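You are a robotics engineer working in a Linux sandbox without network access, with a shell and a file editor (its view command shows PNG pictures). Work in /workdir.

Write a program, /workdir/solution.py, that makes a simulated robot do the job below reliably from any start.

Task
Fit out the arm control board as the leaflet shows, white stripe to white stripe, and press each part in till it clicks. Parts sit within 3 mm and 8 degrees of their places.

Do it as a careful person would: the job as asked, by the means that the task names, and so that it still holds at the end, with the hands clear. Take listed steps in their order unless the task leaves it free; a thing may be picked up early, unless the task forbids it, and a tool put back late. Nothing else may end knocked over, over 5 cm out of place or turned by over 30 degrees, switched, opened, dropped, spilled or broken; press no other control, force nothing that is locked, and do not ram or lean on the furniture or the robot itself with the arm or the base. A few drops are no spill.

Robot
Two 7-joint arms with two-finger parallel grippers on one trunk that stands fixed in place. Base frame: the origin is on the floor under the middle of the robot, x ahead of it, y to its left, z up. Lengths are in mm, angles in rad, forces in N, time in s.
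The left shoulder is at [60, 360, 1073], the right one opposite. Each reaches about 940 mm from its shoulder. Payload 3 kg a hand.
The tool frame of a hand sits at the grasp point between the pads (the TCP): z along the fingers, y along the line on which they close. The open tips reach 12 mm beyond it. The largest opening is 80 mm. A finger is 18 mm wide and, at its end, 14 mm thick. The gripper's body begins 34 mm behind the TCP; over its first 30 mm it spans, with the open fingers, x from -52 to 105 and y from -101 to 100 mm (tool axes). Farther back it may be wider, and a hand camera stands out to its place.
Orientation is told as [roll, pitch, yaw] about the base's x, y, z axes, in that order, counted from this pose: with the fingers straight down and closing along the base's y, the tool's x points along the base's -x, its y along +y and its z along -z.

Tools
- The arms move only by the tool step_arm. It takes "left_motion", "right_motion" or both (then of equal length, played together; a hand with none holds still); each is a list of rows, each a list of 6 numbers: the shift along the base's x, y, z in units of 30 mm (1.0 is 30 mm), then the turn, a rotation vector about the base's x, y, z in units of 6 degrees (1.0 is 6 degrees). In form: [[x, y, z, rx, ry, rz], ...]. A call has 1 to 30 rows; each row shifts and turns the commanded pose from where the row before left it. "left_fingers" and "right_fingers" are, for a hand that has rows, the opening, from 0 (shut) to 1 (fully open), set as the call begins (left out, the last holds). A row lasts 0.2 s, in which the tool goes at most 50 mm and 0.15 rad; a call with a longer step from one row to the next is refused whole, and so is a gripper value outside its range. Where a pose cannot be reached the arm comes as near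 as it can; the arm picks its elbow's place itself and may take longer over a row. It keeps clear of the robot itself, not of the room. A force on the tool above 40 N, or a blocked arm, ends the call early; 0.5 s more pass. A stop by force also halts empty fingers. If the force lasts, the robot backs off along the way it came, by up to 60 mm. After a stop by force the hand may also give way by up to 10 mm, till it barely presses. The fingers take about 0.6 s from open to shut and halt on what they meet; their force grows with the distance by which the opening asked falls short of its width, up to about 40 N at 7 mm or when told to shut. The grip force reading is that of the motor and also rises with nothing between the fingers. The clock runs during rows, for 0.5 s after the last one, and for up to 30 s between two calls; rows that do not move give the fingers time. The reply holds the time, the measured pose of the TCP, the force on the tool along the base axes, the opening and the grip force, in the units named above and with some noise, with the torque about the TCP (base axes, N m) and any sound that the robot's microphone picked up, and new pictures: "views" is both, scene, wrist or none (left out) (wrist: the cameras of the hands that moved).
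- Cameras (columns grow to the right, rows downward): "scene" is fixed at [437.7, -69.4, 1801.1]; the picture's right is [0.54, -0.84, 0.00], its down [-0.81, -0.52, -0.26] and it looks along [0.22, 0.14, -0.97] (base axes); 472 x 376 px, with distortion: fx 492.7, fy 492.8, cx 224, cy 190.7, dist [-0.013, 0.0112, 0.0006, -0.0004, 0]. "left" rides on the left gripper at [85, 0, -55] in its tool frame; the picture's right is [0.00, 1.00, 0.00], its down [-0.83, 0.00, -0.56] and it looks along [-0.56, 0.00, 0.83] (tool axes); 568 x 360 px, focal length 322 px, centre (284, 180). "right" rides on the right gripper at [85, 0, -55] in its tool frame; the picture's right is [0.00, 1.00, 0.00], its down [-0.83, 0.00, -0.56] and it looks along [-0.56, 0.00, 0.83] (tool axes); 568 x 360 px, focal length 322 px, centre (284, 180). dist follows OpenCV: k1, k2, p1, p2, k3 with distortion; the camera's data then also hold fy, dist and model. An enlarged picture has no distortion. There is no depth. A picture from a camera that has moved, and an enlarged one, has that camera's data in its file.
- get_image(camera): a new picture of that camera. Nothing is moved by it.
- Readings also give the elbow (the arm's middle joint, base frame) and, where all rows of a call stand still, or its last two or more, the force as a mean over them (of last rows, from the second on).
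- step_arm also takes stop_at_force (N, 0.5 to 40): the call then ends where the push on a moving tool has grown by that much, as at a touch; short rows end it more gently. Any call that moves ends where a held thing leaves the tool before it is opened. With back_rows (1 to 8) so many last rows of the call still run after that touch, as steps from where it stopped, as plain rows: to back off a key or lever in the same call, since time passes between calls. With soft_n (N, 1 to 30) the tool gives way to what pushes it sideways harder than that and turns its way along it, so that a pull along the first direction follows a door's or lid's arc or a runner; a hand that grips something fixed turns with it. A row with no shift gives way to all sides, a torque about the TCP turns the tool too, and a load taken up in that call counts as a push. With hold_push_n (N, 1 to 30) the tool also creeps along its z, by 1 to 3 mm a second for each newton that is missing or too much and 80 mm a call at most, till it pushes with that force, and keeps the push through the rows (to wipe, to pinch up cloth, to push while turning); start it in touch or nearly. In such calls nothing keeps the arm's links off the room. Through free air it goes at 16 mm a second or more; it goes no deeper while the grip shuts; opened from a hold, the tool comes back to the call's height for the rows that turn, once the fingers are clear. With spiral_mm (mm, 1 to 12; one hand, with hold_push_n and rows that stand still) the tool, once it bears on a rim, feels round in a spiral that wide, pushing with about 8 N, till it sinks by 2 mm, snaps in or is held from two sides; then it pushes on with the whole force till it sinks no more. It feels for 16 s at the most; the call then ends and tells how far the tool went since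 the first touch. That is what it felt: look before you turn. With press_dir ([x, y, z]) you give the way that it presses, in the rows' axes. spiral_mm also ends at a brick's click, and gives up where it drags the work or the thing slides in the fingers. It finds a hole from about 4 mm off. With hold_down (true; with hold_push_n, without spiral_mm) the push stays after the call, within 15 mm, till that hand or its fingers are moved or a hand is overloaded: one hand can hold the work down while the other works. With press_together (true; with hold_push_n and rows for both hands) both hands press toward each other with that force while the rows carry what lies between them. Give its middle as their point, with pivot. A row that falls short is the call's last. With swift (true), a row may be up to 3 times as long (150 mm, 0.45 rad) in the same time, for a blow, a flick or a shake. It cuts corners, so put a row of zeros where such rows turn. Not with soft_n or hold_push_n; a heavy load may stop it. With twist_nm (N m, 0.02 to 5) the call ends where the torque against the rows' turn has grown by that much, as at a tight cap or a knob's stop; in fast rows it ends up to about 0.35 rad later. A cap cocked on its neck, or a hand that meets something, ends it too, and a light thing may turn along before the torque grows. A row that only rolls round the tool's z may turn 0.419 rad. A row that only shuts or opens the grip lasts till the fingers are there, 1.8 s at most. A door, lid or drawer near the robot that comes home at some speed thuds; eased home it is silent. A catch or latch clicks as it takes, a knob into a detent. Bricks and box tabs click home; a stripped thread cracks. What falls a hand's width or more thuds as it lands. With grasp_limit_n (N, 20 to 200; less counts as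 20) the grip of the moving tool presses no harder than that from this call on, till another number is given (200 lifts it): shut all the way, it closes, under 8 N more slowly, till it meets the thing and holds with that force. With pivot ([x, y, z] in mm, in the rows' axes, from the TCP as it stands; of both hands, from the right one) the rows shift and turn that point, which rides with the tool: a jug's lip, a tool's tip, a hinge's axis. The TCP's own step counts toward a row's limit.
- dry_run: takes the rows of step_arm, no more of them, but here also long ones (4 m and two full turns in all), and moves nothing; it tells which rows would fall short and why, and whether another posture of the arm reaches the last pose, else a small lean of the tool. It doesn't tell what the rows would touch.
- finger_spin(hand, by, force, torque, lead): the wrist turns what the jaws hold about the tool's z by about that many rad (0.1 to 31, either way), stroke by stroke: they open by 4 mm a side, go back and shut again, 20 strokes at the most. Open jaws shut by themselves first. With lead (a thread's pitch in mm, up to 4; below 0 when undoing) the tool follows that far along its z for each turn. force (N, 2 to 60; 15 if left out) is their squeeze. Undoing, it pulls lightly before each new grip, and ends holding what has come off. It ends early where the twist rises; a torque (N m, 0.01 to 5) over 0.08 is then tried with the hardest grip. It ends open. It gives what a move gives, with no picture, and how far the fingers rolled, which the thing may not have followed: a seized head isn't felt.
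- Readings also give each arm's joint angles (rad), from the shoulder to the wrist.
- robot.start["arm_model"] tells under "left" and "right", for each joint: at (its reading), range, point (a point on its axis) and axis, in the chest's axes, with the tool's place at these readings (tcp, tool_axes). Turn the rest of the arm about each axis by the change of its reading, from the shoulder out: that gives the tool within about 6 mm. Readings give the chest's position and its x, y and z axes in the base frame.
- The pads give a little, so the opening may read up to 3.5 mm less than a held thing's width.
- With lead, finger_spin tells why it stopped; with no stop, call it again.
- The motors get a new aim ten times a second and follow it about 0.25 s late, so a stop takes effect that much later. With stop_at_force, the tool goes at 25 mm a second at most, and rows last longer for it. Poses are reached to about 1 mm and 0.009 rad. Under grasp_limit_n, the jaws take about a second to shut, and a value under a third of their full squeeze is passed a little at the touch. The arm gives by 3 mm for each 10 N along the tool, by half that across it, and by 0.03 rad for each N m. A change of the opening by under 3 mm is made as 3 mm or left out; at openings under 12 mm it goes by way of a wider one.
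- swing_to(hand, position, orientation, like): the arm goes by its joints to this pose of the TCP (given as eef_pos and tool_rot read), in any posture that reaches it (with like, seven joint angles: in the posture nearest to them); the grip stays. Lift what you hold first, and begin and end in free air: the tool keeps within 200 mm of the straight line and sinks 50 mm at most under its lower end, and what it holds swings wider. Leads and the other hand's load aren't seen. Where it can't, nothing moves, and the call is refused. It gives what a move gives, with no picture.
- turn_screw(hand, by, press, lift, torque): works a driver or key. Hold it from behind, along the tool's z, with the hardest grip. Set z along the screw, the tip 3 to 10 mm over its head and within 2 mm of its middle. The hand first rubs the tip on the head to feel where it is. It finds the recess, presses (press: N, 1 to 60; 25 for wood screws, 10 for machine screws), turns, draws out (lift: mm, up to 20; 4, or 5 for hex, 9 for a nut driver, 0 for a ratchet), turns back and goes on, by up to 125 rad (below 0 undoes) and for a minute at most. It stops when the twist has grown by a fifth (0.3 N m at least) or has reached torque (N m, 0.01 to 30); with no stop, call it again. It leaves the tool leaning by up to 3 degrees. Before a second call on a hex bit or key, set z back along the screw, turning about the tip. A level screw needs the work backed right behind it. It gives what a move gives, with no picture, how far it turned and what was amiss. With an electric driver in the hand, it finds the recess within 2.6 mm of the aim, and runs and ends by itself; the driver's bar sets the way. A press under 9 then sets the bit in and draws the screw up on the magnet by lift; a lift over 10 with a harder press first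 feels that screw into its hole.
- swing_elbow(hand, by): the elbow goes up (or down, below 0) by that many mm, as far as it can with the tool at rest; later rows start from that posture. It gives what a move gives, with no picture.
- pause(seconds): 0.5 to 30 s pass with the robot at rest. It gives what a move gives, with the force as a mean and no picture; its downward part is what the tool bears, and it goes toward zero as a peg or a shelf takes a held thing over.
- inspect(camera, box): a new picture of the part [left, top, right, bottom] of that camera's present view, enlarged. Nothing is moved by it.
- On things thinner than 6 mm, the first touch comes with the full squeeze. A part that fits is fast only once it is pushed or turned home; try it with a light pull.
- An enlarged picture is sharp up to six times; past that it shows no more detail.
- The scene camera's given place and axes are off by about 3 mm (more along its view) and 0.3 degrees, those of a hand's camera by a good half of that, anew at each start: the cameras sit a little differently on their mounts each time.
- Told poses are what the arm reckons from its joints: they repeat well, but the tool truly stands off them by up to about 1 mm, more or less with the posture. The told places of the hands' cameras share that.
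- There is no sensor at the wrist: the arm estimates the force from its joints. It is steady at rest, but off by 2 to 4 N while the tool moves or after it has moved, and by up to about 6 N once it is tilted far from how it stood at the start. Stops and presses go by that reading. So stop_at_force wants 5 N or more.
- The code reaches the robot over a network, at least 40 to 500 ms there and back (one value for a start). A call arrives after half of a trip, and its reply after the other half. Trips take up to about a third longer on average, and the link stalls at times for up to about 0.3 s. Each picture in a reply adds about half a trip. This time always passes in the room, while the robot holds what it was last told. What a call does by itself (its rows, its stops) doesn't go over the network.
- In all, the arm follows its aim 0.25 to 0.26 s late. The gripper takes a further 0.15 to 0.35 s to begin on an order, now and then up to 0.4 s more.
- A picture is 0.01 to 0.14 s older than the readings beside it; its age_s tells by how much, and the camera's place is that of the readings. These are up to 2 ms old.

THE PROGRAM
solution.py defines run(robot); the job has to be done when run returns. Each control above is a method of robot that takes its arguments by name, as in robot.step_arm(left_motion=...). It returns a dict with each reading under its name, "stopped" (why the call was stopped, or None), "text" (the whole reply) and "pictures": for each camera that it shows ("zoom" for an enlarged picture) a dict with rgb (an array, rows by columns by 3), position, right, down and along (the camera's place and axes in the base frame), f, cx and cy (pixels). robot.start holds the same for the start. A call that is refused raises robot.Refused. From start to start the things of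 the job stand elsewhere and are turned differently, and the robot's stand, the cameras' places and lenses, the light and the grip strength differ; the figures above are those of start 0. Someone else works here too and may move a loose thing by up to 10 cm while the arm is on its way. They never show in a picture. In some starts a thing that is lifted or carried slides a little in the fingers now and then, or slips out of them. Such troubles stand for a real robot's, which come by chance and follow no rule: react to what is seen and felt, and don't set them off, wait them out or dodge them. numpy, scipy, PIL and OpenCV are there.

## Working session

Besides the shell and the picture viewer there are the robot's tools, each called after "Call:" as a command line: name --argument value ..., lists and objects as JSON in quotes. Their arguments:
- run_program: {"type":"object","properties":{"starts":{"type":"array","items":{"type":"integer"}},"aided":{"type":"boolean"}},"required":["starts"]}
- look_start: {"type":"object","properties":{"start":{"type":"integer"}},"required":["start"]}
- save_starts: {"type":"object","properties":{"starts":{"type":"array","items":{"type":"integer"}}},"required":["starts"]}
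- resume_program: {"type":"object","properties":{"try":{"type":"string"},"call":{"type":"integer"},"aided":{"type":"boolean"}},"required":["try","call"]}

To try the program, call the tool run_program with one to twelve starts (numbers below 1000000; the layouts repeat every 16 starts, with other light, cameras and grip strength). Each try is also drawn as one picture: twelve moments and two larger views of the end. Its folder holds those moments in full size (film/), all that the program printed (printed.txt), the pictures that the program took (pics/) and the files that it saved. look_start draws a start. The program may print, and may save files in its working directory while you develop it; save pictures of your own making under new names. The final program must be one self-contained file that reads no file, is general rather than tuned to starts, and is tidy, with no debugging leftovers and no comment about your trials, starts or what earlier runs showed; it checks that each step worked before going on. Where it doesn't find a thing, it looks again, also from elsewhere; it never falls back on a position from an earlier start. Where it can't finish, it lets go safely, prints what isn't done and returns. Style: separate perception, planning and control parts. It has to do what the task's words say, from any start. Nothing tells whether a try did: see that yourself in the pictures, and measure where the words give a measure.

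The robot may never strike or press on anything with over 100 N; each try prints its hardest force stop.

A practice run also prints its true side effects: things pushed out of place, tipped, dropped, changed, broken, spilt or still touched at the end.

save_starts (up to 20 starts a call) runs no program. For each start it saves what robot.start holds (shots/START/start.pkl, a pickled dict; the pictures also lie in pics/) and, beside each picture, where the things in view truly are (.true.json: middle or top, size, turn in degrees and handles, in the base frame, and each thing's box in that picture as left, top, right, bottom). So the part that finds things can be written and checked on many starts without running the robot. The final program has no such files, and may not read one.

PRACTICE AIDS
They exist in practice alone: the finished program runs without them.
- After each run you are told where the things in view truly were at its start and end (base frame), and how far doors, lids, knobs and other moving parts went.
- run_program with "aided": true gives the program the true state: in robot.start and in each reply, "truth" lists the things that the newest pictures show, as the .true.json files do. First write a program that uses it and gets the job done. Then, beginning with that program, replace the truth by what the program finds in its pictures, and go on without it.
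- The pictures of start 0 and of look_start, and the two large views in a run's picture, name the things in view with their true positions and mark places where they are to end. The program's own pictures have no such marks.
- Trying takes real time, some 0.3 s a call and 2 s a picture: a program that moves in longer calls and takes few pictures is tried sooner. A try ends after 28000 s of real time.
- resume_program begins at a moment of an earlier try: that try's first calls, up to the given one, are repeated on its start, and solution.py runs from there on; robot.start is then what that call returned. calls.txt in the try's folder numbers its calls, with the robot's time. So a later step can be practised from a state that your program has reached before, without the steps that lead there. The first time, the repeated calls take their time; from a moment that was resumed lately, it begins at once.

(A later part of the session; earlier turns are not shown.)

```bash
cd /workdir; cat src/60_arm.py src/65_scout.py
```

```text
# ======================================================================================
# Control
# ======================================================================================

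class Trouble(Exception):
    """A step did not work out."""


class DeadEnd(Trouble):
    """A step that it is no use to try again as things lie."""


def camera_pose(picture):
    axes = np.array([picture["right"], picture["down"], picture["along"]]).T
    return pose(picture["position"], Rotation.from_matrix(axes).as_matrix())


class Arm:
    """One arm with its gripper and camera."""

    def __init__(self, robot, side, bench):
        self.robot, self.side, self.bench, self.sign = robot, side, bench, 1 if side == "left" else -1
        self.reading = robot.start
        chest = pose(robot.start["chest position"], np.array(robot.start["chest axes"]).T)
        self.chain = Chain(robot.start["arm_model"][side], chest)
        self.aim = self.tool
        self.rest = pose((520, 700 * self.sign, 1010), DOWNWARD)
        self.lens = robot.start["pictures"][side]
        self.mount = self.told_mount = inverse(self.tool) @ camera_pose(self.lens)
        self.gains = np.ones(3, np.float32)
        self.held = None
        self.other = None
        self.clicked = False

    @property
    def tool(self):
        rotation = Rotation.from_euler("xyz", self.reading[self.side + "_tool_rot"]).as_matrix()
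        return pose(self.reading[self.side + "_eef_pos"], rotation @ DOWNWARD)

    @property
    def joints(self):
        return np.array(self.reading[self.side + "_joint angles"])

    @property
    def opening(self):
        return self.reading[self.side + "_gripper_width"]

    @property
    def force(self):
        return np.array(self.reading[self.side + "_contact_force"])

    @property
    def boxes(self):
        """The hand with what it holds, in the tool frame."""
        return Boxes.join([hand_boxes(self.opening)] + ([self.held.boxes] if self.held else []))

    @property
    def body(self):
        """The hand as it hides things; pads that hold something are taken a little nearer together."""
        return hand_shape(round(self.opening - (1.4 if self.held else 0))), self.tool

    def obstacles(self):
        other = self.other
        other_arm = arm_boxes(other, other.tool[None], other.joints[None], other.boxes)[0]
        return Boxes.join([self.bench.obstacles(), other_arm])

    def command(self, control, **options):
        try:
            self.reading = self.other.reading = control(**options)
        except self.robot.Refused as refusal:
            raise Trouble(f"a move was refused: {refusal}") from None
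        self.clicked |= any(line.startswith("heard") and ("snap" in line or "click" in line)
                            for line in self.reading["text"].splitlines())

    def motion(self, poses):
        """The rows of a call that lead from the present aim through these poses."""
        steps = np.concatenate([self.aim[None], poses])
        turns = np.degrees(rotvec(steps[1:, :3, :3] @ np.swapaxes(steps[:-1, :3, :3], 1, 2)))
        return {self.side + "_motion": np.hstack([np.diff(steps[:, :3, 3], axis=0) / 30, turns / 6]).tolist()}

    def can_follow(self, poses):
        """Whether the robot expects to get through rows of poses without meeting itself or a joint's limit."""
        every = int(np.ceil(len(poses) / MOST_ROWS))
        with suppress(self.robot.Refused):
            return "fall short" not in self.robot.dry_run(**self.motion(poses[::-every][::-1]))["text"]
        return False

    def play(self, poses, opening=None, rest=0, **options):
        """Moves through rows of poses; tells whether all of them ran."""
        poses = np.concatenate([poses, np.repeat(poses[-1:], rest, 0)])
        if opening is not None:
            options[self.side + "_fingers"] = float(np.clip(opening / WIDEST, 0, 1))
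        for first in range(0, len(poses), MOST_ROWS):
            rows = poses[first:first + MOST_ROWS]
            self.command(self.robot.step_arm, **self.motion(rows), **options)
            distance, angle = difference(self.tool, rows[-1])
            astray = distance > 15 + np.linalg.norm(self.force) or angle > 4
            if astray or self.reading["stopped"] or "out of reach" in self.reading["text"]:
                say('short', self.side, distance, angle, self.joints, self.tool[:3, 3])  #DBG
                self.aim = self.tool
                return False
            self.aim = rows[-1]
        return True

    def move(self, goal, shift=ROW_SHIFT, **options):
        return self.play(line(self.aim, goal, shift), **options)

    def settle(self, goal, tolerance=0.5, tries=4):
        """Steers the measured pose onto a goal in free air."""
        for _ in range(tries):
            tool = self.tool
            distance, angle = difference(tool, goal)
            if distance < tolerance and angle < 0.6:
                break
            gain = 1.0 if distance > 1.5 else 0.7
            spin = from_rotvec(rotvec(goal[:3, :3] @ tool[:3, :3].T) * (1.0 if angle > 0.6 else 0.3))
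            if not self.move(pose(self.aim[:3, 3] + gain * (goal - tool)[:3, 3], spin @ self.aim[:3, :3]), 15, rest=1):
                raise Trouble("the hand was stopped")

    def drive(self, goal, avoid=()):
        """Goes to a pose by a free way; tells whether it got there."""
        for _ in range(2):
            if difference(self.tool, self.aim)[0] > 1.3:
                self.aim = self.tool
            routes = plan_routes(self, goal, Boxes.join([self.obstacles(), *avoid]))
            rows = next(filter(self.can_follow, routes), None)
            if rows is None:
                say('no route', self.side, self.tool[:3, 3], goal[:3, 3], self.joints)  #DBG
                return False
            if self.play(rows, rest=1):
                return True
            if self.reading["stopped"]:
                raise Trouble("the arm was stopped on its way")
        return False

    def travel(self, goal, avoid=()):
        """Goes to a pose, by way of the rest pose if the arm's posture bars the direct ways."""
        if self.drive(goal, avoid):
            return True
        if difference(self.tool, self.rest)[0] < 10 or self.chain.solve(goal[None])[1][0] < 0:
            return False
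        self.park()
        return self.drive(goal, avoid)

    def park(self):
        """Takes the hand up and out to its own side, with the arm in its usual posture."""
        if difference(self.tool, self.rest)[0] > 10 and not self.drive(self.rest):
            self.move(backed(self.aim, 30), 10, stop_at_force=12)
            x, _, z = self.aim[:3, 3]
            self.move(shifted(self.aim, UP * max(1060 - z, 0)), 10, stop_at_force=12)
            self.move(shifted(self.aim, (min(560 - x, 0), 0, 0)), 10, stop_at_force=12)
        usual = self.chain.solve(self.rest[None])[0][0]
        if np.abs(self.joints - usual).max() > 0.6:
            say('swing', self.side, self.joints, self.tool[:3, 3])  #DBG
            with suppress(Trouble):
                self.command(self.robot.swing_to, hand=self.side, position=self.rest[:3, 3].tolist(),
                             orientation=[0, 0, 0], like=usual.tolist())
            self.aim = self.tool
            say('swung', self.joints, self.tool[:3, 3])  #DBG

    def face(self, target, sides, distance, merits=0.0, avoid=()):
        """Brings the camera to look at a target from one of these sides; tells whether it could."""
        tools = plan_viewpoints(self, target, sides, distance, Boxes.join([self.obstacles(), *avoid]), merits)
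        return any(self.travel(tool, avoid) for tool in tools[:5])

    def open(self, opening):
        opening = min(max(opening, LEAST_OPENING), WIDEST)
        if abs(opening - self.opening) > 0.7:
            self.play(self.aim[None], opening, rest=1)

    def shut(self):
        self.play(self.aim[None], 0, rest=1)

    def approach(self, goal, force=8.0):
        """Goes straight to a goal, slowly at the end, till a touch; gives the distance that was left."""
        tool = self.tool
        goal_aim = pose((goal + self.aim - tool)[:3, 3], goal[:3, :3] @ tool[:3, :3].T @ self.aim[:3, :3])
        distance = difference(self.aim, goal_aim)[0]
        near = blend(self.aim, goal_aim, [max(1 - 8 / max(distance, 1), 0)])[0]
        self.play(np.concatenate([line(self.aim, near, 4.5), line(near, goal_aim, 1.0)]), rest=1, stop_at_force=force)
        return difference(self.tool, goal)[0]

    def picture(self, target=None, span=None):
        """A view, enlarged so that its height takes in the span around a target."""
        if target is None:
            picture = self.robot.get_image(camera=self.side)["pictures"][self.side]
        else:
            local = apply(inverse(self.tool @ self.mount), target)
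            size = np.array(self.lens["rgb"].shape[1::-1])
            half = size / 2 * np.clip(span * self.lens["f"] / local[2] / size[1], 1 / 6, 1)
            centre = np.array([self.lens["cx"], self.lens["cy"]]) + self.lens["f"] * local[:2] / local[2]
            centre = np.clip(centre, half, size - half)
            box = [int(round(edge)) for edge in (*(centre - half), *(centre + half))]
            picture = self.robot.inspect(camera=self.side, box=box)["pictures"]["zoom"]
        camera = camera_pose(picture) @ inverse(self.told_mount) @ self.mount
        screens = [self.body, self.other.body] + self.bench.screens()
        return View(picture, camera, self.gains, screens, self.bench.ground())

    def calibrate(self):
        """Finds how the camera truly sits on the hand, from the open fingers; tells whether it could."""
        views = [self.picture(apply(self.tool, (0, y, 0)), 36) for y in pair(45)]
        for view in views:
            view.camera, view.screens = inverse(self.tool) @ view.camera, []
        fitted = fit(finger_shape(80), np.eye(4), views, (7, 3, 1.2, 0.6), (2, 2, 3, 0.15, 0.15, 0.15), slack=0.02)
        say('calibrate', self.side, fitted.pose[:3, 3], fitted.support)  #DBG
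        if fitted.support > 0.45:
            self.mount = inverse(fitted.pose) @ self.mount
        return fitted.support > 0.45


ABOVE = np.vstack([UP, directions(range(0, 360, 45), (80,))])
SLANTED = directions(range(0, 360, 30), (48, 60))


def span_of(kind):
    return 140 if kind is FAN else 95


class Scout:
    """Looks at the bench with the hand cameras and keeps the record of it true."""

    def __init__(self, arms, bench):
        self.arms, self.bench = arms, bench

    def prepare(self):
        """Tunes both cameras, and finds the board and the leaflet that stands behind it."""
        views = []
        for arm in self.arms[::-1]:
            arm.other.park()
            self.tune(arm)
            for azimuth in (180, 70 * arm.sign):
                if arm.face(self.bench.board[:3, 3], directions(azimuth + np.array([0, -25, 25]), (60, 70)), 230):
                    views.append(arm.picture())
                    views[-1].screens = [arm.body, arm.other.body]
            fitted = fit(BOARD, self.bench.board, views, (10, 4, 1.5), (10, 10, 10, 0.02, 0.02, 3), slack=0.7)
            say('board', fitted.pose[:3, 3], np.degrees(rotvec(fitted.pose[:3, :3])), fitted.support, fitted.shifts.ravel())  #DBG
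            if fitted.support < 0.3:
                raise Trouble("the board could not be measured")
            self.bench.board = fitted.pose
        for distance, aside in ((380, 0), (430, 60), (340, -60)):
            arm = self.aim(apply(self.bench.board, (265, aside, 111)), directions((180, 165, 195), (30, 40)), distance)
            self.bench.leaflet = arm and find_leaflet(arm.picture(), self.bench.board)
            if self.bench.leaflet is not None:
                break

    def tune(self, arm):
        """Gets a camera's colours and place right, and the board's rough pose if it is not known yet."""
        calibrated = False
        for x, y in ((600, 0), (620, 120), (620, -120), (520, 0), (720, 0)):
            target = np.array([x, y, 750.0]) if self.bench.board is None else self.bench.board[:3, 3] + (x - 640, y, 0)
            if not arm.face(target, ABOVE, 400):
                continue
            view = arm.picture()
            gains = white_balance(view.rgb)
            if gains is None:
                continue
            arm.gains = view.gains = gains
            calibrated = calibrated or arm.calibrate()
            if self.bench.board is None:
                self.bench.board = find_board(view)
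                say('rough board', self.bench.board is not None and self.bench.board[:3, 3])  #DBG
            if calibrated and self.bench.board is not None:
                return
        if self.bench.board is None:
            raise Trouble("the board was not found")

    def aim(self, target, sides, distance, merits=0.0):
        """The arm whose camera now looks at a target; None if neither can."""
        for arm in sorted(self.arms, key=lambda arm: np.linalg.norm((arm.tool[:3, 3] - target)[:2])):
            if not arm.held and len(plan_viewpoints(arm, target, sides, distance, self.bench.obstacles())):
                arm.other.park()
                if arm.face(target, sides, distance, merits):
                    return arm
        return None

    def inspect(self, point, span=95):
        """Looks at a point from above and from the sides till it is plain what lies there, and records that."""
        views, part = [], None
        for sides in (ABOVE, SLANTED, SLANTED, SLANTED, SLANTED):
            around_it = point + 9 * directions(range(0, 360, 45), (0,))
            merits = 4 * openness(around_it, sides, self.bench.screens() + self.bench.bodies())
            merits += 4 * novelty(point, sides, [view.eye for view in views]) if views else sides[:, 2] // 1
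            arm = self.aim(point, sides, 210, merits)
            if arm is None:
                continue
            views.append(arm.picture(point, span).among(self.bench.bodies()))
            if len(views) < 2:
                continue
            part = recognise(views, point, self.bench.unfinished())
            show('inspect', part, views, point)  #DBG
            if part and span < span_of(part.kind) and part.likeness > 0.45:
                return self.inspect(part.middle, span_of(part.kind))
            if part is None or part.certain or len(views) == 4 or part.score < 60 * len(views):
                break
            point = part.middle
        if part is None or not part.plausible:
            return None
        others = [other for other in self.bench.loose if np.linalg.norm(other.middle - part.middle) > 7]
        self.bench.loose = others + [part]
        return part

    def comb(self, middle, half_size, sides=ABOVE):
        """Looks over an area, given on the board's axes: forgets the parts that left it and records new ones."""
        bench = self.bench
        arm = self.aim(apply(bench.board, (*middle, MAT_TOP)), sides, 390, sides[:, 2] // 1)
        if arm is None:
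            return
        counts = np.ceil(np.divide(half_size, (75, 105)))
        tiles = {}
        for cell in itertools.product(*(np.arange(1 - count, count, 2) / count for count in counts)):
            centre = tuple(middle + np.multiply(cell, half_size))
            tiles[centre] = arm.picture(apply(bench.board, (*centre, MAT_TOP)), 180)
        for part, view in itertools.product(bench.loose, tiles.values()):
            if part in bench.loose and is_gone(part, view.among(bench.bodies([part]))):
                say('gone', part.kind.name, part.middle)  #DBG
                bench.loose.remove(part)
        tried, half_tile = [], np.divide(half_size, counts) + 22
        for centre, view in tiles.items():
            while self.follow_up(view, centre, half_tile, 0.15 if bench.missing() else 0.3, tried):
                pass

    def follow_up(self, view, middle, half_size, least, tried):
        """Inspects the strongest spot not yet tried at which a view shows something unknown; tells if there was one."""
        spots = strange_spots(view.among(self.bench.bodies()), self.bench.board, middle, half_size)
        spots = [(strength, point) for strength, point in spots
                 if strength > least and all(np.linalg.norm(point - other) > 12 for other in tried)]
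        if spots:
            tried.append(max(spots, key=lambda spot: spot[0])[1])
            say('spot', max(spot[0] for spot in spots), tried[-1])  #DBG
            self.inspect(tried[-1])
        return bool(spots)

    def track(self, part):
        """Finds a part that is not on the record, where it was last or else around there."""
        found = self.inspect(part.middle, span_of(part.kind))
        if found is None or found.kind is not part.kind:
            self.survey([part.kind], part.middle)

    def survey(self, kinds=KINDS, near=None, rounds=3):
        """Searches, first near a point if one is given, till all the parts of these kinds are known."""
        areas = [((-45, 180 * side), (215, 195), sides) for sides in
                 [ABOVE, directions((165, 180, 195), (62,)), directions((60, 90, 270, 300), (65,))][:rounds]
                 for side in (1, -1)]
        if near is not None:
            areas.insert(0, (apply(inverse(self.bench.board), near)[:2], (140, 140), ABOVE))
        for area in areas:
            if not set(kinds) & set(self.bench.missing()):
                return
            self.comb(*area)
```

```bash
cd /workdir; cat src/70_handle.py src/80_job.py
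```

```text
# Heights of a part over its seat: with its pins just above the socket, and clear of its neighbours.
HOVER, CLEAR = PIN_LENGTH + 3, 36.0
# What one arm keeps from the wrist and forearm of the other, beyond the usual margin.
BERTH = 45.0


class Handler:
    """Picks parts up, passes them on, lays them down and presses them home, and checks each move."""

    def __init__(self, arms, bench, scout):
        self.arms, self.bench, self.scout = arms, bench, scout

    def pick(self, plan):
        arm, part, grasp, bench = plan.arm, plan.part, plan.grasp, self.bench
        arm.other.park()
        arm.open(grasp.width + 2 * PLAY)
        if not arm.travel(backed(part.pose @ grasp.tools, STANDOFF)):
            raise Trouble("there was no way to the part")
        part = self.confirm(arm, part)
        if part is None:
            return
        tools = shifted(part.pose @ grasp.tools, np.arange(0, 2.1, 0.5)[:, None] * UP)
        hands = replace(grasp, tools=tools).hands()
        costs = crowding(hands, bench.obstacles([part])) + 0.5 * np.arange(len(tools))
        goal = tools[costs.argmin()]
        arm.move(backed(goal, 32), 12)
        arm.settle(backed(goal, 32))
        left = arm.approach(goal)
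        say('approach left', left, arm.force, costs)  #DBG
        bench.loose.remove(part)
        if left < 3:
            arm.shut()
        say('closed', arm.opening, 'width', grasp.width, arm.force)  #DBG
        if left >= 3 or not max(0.6 * grasp.width - 4, 1) < arm.opening < grasp.width + 2.5:
            arm.open(grasp.width + 2 * PLAY + 1)
            arm.move(backed(arm.aim, STANDOFF), 10)
            self.scout.track(part)
            raise Trouble("the fingers did not close on the part")
        arm.held = part.moved(inverse(arm.tool))
        first, second = plan_lift(arm, bench.obstacles())
        arm.play(np.concatenate([line(arm.aim, first, 3), line(first, second, 5)]), stop_at_force=15)
        self.examine(arm, [arm])

    def confirm(self, arm, part):
        """Looks at a part before it is grasped; gives it as this arm sees it, or None if things have changed."""
        bench = self.bench
        bench.loose.remove(part)
        view = arm.picture(part.middle, span_of(part.kind))
        own = view.among(bench.bodies())
        seen = measure(part.kind, part.pose, patches_of(part.kind, [own], part.middle), doubt=(1, 1, 1, 3, 3, 3))
        show('confirm', seen, [view], part.middle, part)  #DBG
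        if is_gone(part, own) and seen.support < 0.3:
            self.scout.survey([part.kind], part.middle)
            return None
        if not (seen.support > 0.3 and seen.likeness > 0.4 and seen.agrees(part, 3.0, 10)):
            self.scout.track(part)
            return None
        slack = [0.1] + [0.9] * len(part.views)
        part = replace(part, pose=fit(part.kind.shape, seen.pose, [own] + part.views, (2, 1, 0.7), slack=slack).pose)
        bench.loose.append(part)
        middle = apply(inverse(bench.board), part.middle)[:2]
        return None if self.scout.follow_up(view, middle, (45, 45), 0.4, bench.blemishes) else part

    def examine(self, holder, lookers, on_board=False):
        """Measures where a held part is, true for the first of the arms that look at it; gives it in the base frame."""
        self.check_hold(holder)
        expected = holder.held.moved(holder.tool)
        views = (self.board_views if on_board else self.close_views)(lookers, expected)
        part = find_again(expected, views, 0.2 if on_board else [0.1, 1.0][:len(views)])
        show('examine', part, views, expected.middle, expected)  #DBG
        if part.support < 0.28:
            raise Trouble("the part could not be made out in the hand")
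        holder.held = part.moved(inverse(holder.tool))
        return part

    def check_hold(self, arm):
        """If the fingers have shut on nothing, looks for the part that slipped from them."""
        if arm.opening > 0.8:
            return
        part, arm.held = arm.held.moved(arm.tool), None
        arm.move(backed(arm.aim, STANDOFF), 12, stop_at_force=10)
        arm.open(WIDEST)
        self.scout.survey([part.kind], part.middle)
        raise Trouble(f"the {part.kind.name} slipped from the fingers")

    def hand_over(self, giver, plan, takes):
        """Passes the held part to the other hand, with the planned grasp or one near it."""
        taker = giver.other
        taker.park()
        if not giver.travel(plan.station @ inverse(giver.held.pose)):
            raise Trouble("there was no way to the hand-over")
        taker.open(plan.take.width + 6)
        if not taker.travel(backed(plan.station @ plan.take.tools, STANDOFF)):
            raise Trouble("there was no way to the hand-over")
        part = self.examine(giver, [taker, giver])
        give = grasp_of(giver)[0]
        takes = takes[(remoteness(takes.tools, inverse(part.pose) @ backed(taker.tool, -STANDOFF)) < 14)
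                      & (takes.width == plan.take.width)]
        takes = takes.charged(meeting_cost(holding_boxes(give), takes))
        takes = takes.charged(by_family(takes, lambda some: hemming(taker, part.pose @ some.tools)))
        say('takes', len(takes), takes.cost[:1], takes.area[:1], 'planned', plan.take.cost, plan.take.area)  #DBG
        if not len(takes) or takes.cost[0] > plan.cost + 2:
            return
        goal = part.pose @ takes.tools[0]
        taker.move(backed(goal, 32), 12)
        taker.settle(backed(goal, 32))
        left = taker.approach(goal)
        if left < 3:
            taker.shut()
        say('take left', left, 'closed', taker.opening, 'width', takes.width[0], taker.force, giver.force)  #DBG
        if left >= 3 or not max(takes.width[0] - 4.5, 1) < taker.opening < takes.width[0] + 1.5:
            taker.open(takes.width[0] + 7)
            taker.move(backed(taker.aim, STANDOFF), 10)
            raise Trouble("the other hand did not close on the part")
        taker.held, giver.held = part.moved(inverse(taker.tool)), None
        giver.open(give.width + 5)
        giver.move(backed(giver.aim, STANDOFF), 5, stop_at_force=12)

    def put_down(self, arm):
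        """Lays the held part on a free spot, and looks how it came to lie."""
        arm.other.park()
        for goal in plan_put_down(arm, self.bench)[:5]:
            if arm.travel(shifted(goal, 30 * UP)):
                break
        else:
            raise Trouble("there was no place to lay the part")
        self.check_hold(arm)
        held = arm.held
        laid, carried = self.release(arm, goal), held.moved(arm.tool)
        seen = find_again(carried, self.close_views([arm], carried), 0.1)
        show('clings', seen, seen.views, carried.middle, carried)  #DBG
        if seen.plausible and seen.agrees(carried, 18, 30):
            self.pull_off(arm, seen.moved(inverse(arm.tool)))
        else:
            self.scout.track(laid)

    def release(self, arm, goal):
        """Lowers the held part toward a goal till it touches, and lets go of it; gives it as it was then."""
        arm.approach(goal, 6)
        part, arm.held = arm.held.moved(arm.tool), None
        arm.open(arm.opening + GIVE + 8)
        arm.move(backed(arm.aim, STANDOFF), 8)
        return part

    def pull_off(self, arm, part):
        """Has the other hand take a part, given in the tool frame, that clings to an opened finger."""
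        opening = arm.opening
        arm.open(60)
        arm.held = part.moved(pose((0, np.sign(part.middle[1]) * (arm.opening - opening) / 2, 0)))
        takes = grasps_of(part.kind)
        takes = takes.charged(22 / takes.area)
        plan = plan_pass(arm, arm.other, grasp_of(arm), takes, self.bench)
        if plan is None:
            raise Trouble("the part clings to a finger")
        self.hand_over(arm, plan, takes)

    def let_go(self, arm):
        """Frees a hand: on a chosen spot, or else on the middle of the foam pad on its own side."""
        with suppress(Trouble):
            self.put_down(arm)
        spot = pose(apply(self.bench.board, (0, arm.sign * PAD_MIDDLE, FOAM_TOP + TIP)), DOWNWARD)
        if arm.held and arm.travel(shifted(spot, 100 * UP)):
            self.release(arm, spot)

    def insert(self, arm, seat, home):
        """Brings the held part over its socket and presses it in; tells whether it is home."""
        helper = arm.other
        helper.park()
        if not arm.travel(shifted(home, CLEAR * UP) @ inverse(arm.held.pose)):
            raise Trouble("there was no way to the socket")
        lookers = [arm, helper] if self.watch(helper, arm, home) else [arm]
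        for _ in range(3):
            before = arm.held
            part = self.examine(arm, lookers, on_board=True)
            if not before.agrees(arm.held, 2.5, 6):
                arm.move(shifted(arm.aim, UP * max(home[2, 3] + CLEAR - part.pose[2, 3], 0)), 8)
                return False
            hover = shifted(home, HOVER * UP) @ inverse(arm.held.pose)
            distance, angle = difference(arm.tool, hover)
            say('hover off', (arm.tool - hover)[:3, 3], angle)  #DBG
            if distance > 8:
                above = shifted(hover, UP * (arm.tool - hover)[2, 3])
                arm.move(above, 8)
                if arm.approach(hover) > 3:
                    arm.move(above, 8)
                    raise Trouble("something is in the way of the part")
            arm.settle(hover, 0.35)
            if distance < 1.5 and angle < 2:
                break
        helper.park()
        self.press(arm, Part(seat.kind, home))
        return True

    def watch(self, helper, arm, home):
        """Brings the other camera to where it sees the held part and its socket across the line of the own one."""
        part = Part(arm.held.kind, shifted(home, HOVER * UP))
        tool = part.pose @ inverse(arm.held.pose)
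        sides = directions(range(0, 360, 20), (25, 38, 50))
        bodies = [(arm.body[0], tool)] + self.bench.screens() + self.bench.bodies()
        merits = (4 * openness(apply(part.pose, part.kind.shape.edge_points[:60]), sides, bodies)
                  + 3 * novelty(part.middle, sides, [(tool @ arm.mount)[:3, 3]]))
        lowered = arm_boxes(arm, shifted(tool, -5 * UP)[None], arm.joints[None], arm.boxes)[0]
        avoid = [lowered, lowered[-2:].grown(BERTH)]
        good = merits > merits.max() - 1.6
        return any(helper.face(part.middle, sides[good], distance, merits[good], avoid) for distance in (200, 260, 320))

    def press(self, arm, part):
        """Pushes the held part straight down, ever harder, till it clicks; then lets go and looks that it stays."""
        goal, slack, unloaded = part.pose @ inverse(arm.held.pose), (arm.aim - arm.tool)[:3, 3], arm.force
        arm.clicked, step, height = False, -10 * UP, np.inf
        for _ in range(9):
            went = arm.move(shifted(arm.aim, step), 1.5, rest=2)
            hangs = (arm.tool - goal)[2, 3] > max(height - 0.6, 3)
            if went and hangs and not arm.clicked and (arm.force - unloaded)[2] < 25:
                say('   wiggle', (arm.tool - goal)[:3, 3], arm.force - unloaded)  #DBG
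                went = arm.play(wiggle(arm.aim, part.middle), rest=2)
            load, height = arm.force - unloaded, (arm.tool - goal)[2, 3]
            say('   push', (arm.tool - goal)[:3, 3], load, f'{arm.opening:.1f}')  #DBG
            if arm.clicked or not went or load[2] > 33 or height < -3:
                break
            step = np.r_[np.clip(0.3 * load[:2], -2.5, 2.5), -np.clip((35 - load[2]) / 2.2, 1.5, 5)]
        arm.move(pose(arm.tool[:3, 3] + slack, arm.aim[:3, :3]), 4, rest=1)
        say('   eased', (arm.tool - goal)[:3, 3], arm.force - unloaded)  #DBG
        if not arm.clicked:
            arm.move(shifted(arm.aim, 30 * UP), 3, stop_at_force=25)
            raise Trouble("the part did not click")
        arm.held = None
        arm.open(arm.opening + GIVE + 4)
        arm.move(backed(arm.aim, STANDOFF), 5, stop_at_force=12)
        views = self.board_views([arm], part)
        patches = patches_of(part.kind, views, part.middle)
        seen = measure(part.kind, part.pose, patches, doubt=(1, 1, 1, 2, 2, 2), slack=0.2)
        show('seated', seen, views, part.middle, part)  #DBG
        if seen.support < 0.3 and is_gone(part, views[0]):
            self.scout.survey([part.kind], part.middle)
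            raise Trouble("the part did not stay in its socket")
        self.bench.fitted.append(part)

    def close_views(self, lookers, part):
        return [arm.picture(part.middle, 0.8 * span_of(part.kind)).among(self.bench.bodies()) for arm in lookers]

    def board_views(self, lookers, part):
        return [registered(view, self.bench.board) for view in self.close_views(lookers, part)]


# ======================================================================================
# The job
# ======================================================================================

class Job:
    """Fills the seats one by one; each move is chosen from what the hands hold and what lies where."""

    MOVES = 24

    def __init__(self, robot):
        self.bench = Bench()
        self.arms = [Arm(robot, side, self.bench) for side in ("left", "right")]
        self.arms[0].other, self.arms[1].other = self.arms[::-1]
        self.scout = Scout(self.arms, self.bench)
        self.handler = Handler(self.arms, self.bench, self.scout)
        self.open_seats = [seat for step in STEPS for seat in step]
        self.failures, self.trying, self.aside, self.mishaps = [], None, False, 0

    def work(self):
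        self.scout.prepare()
        self.scout.survey(rounds=2)
        for step in STEPS:
            for seat in step + step:
                if seat in self.open_seats and self.fill(seat):
                    self.open_seats.remove(seat)
            if any(seat in self.open_seats for seat in step):
                return

    def fill(self, seat):
        """Tells whether the seat could be filled."""
        self.failures = []
        for _ in range(self.MOVES):
            self.trying = None
            checkpoint(self)  #DBG
            try:
                if self.advance(seat):
                    return True
            except Trouble as trouble:
                print(f"{seat}: {trouble}")
                if isinstance(trouble, DeadEnd):
                    break
                if self.trying is not None:
                    self.failures.append(self.trying)
                self.mishaps += 1
                self.aside |= self.mishaps > 2
        return False

    def advance(self, seat):
        """Makes the next move toward filling a seat; tells whether it is filled."""
        holder = next((arm for arm in self.arms if arm.held), None)
        if holder is None:
            self.fetch(seat)
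            return False
        if holder.reading["stopped"]:
            holder.shut()
        self.handler.check_hold(holder)
        if holder.held.kind is seat.kind and not self.aside:
            home = plan_press(holder, seat, self.bench, self.failures)
            if home is not None:
                self.trying = inverse(holder.held.pose)
                say('INSERT', holder.side, str(seat))  #DBG
                return self.handler.insert(holder, seat, home)
            takes = plan_presses(holder.other, seat, self.bench, self.failures)
            plan = plan_pass(holder, holder.other, grasp_of(holder), takes, self.bench)
            if plan:
                self.trying = plan.take.tools
                say('PASS', holder.side, plan.cost, plan.station[:3, 3])  #DBG
                self.handler.hand_over(holder, plan, takes)
                return False
        say('PUT DOWN', holder.side)  #DBG
        self.handler.put_down(holder)
        return False

    def fetch(self, seat):
        if not any(part.kind is seat.kind for part in self.bench.loose):
            self.scout.survey([seat.kind])
        if not any(part.kind is seat.kind for part in self.bench.loose):
            raise DeadEnd("no such part was found")
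        plan = plan_next_pick(seat, self.arms, self.bench, self.failures)
        if plan is None:
            raise DeadEnd("no such part can be grasped")
        self.trying, self.aside, self.mishaps = plan.grasp.tools, plan.aside, 0
        say('PICK', plan.arm.side, plan.part.kind.name, plan.part.middle, 'cost', plan.cost, 'aside' * plan.aside, 'area', plan.grasp.area, 'lean', lean(plan.part.pose @ plan.grasp.tools))  #DBG
        self.handler.pick(plan)

    def finish(self):
        """Lays down what is still held, takes the hands away and tells what is not done."""
        for arm in self.arms:
            if arm.held:
                with suppress(Trouble):
                    self.handler.let_go(arm)
        _final(self)  #DBG
        for arm in self.arms:
            with suppress(Trouble):
                arm.park()
        for seat in self.open_seats:
            print(f"Not done: {seat}")


def run(robot):
    job = Job(robot)
    try:
        job.work()
    except (Trouble, robot.Refused) as trouble:
        print(f"Stopped: {trouble}")
    finally:
        job.finish()
```

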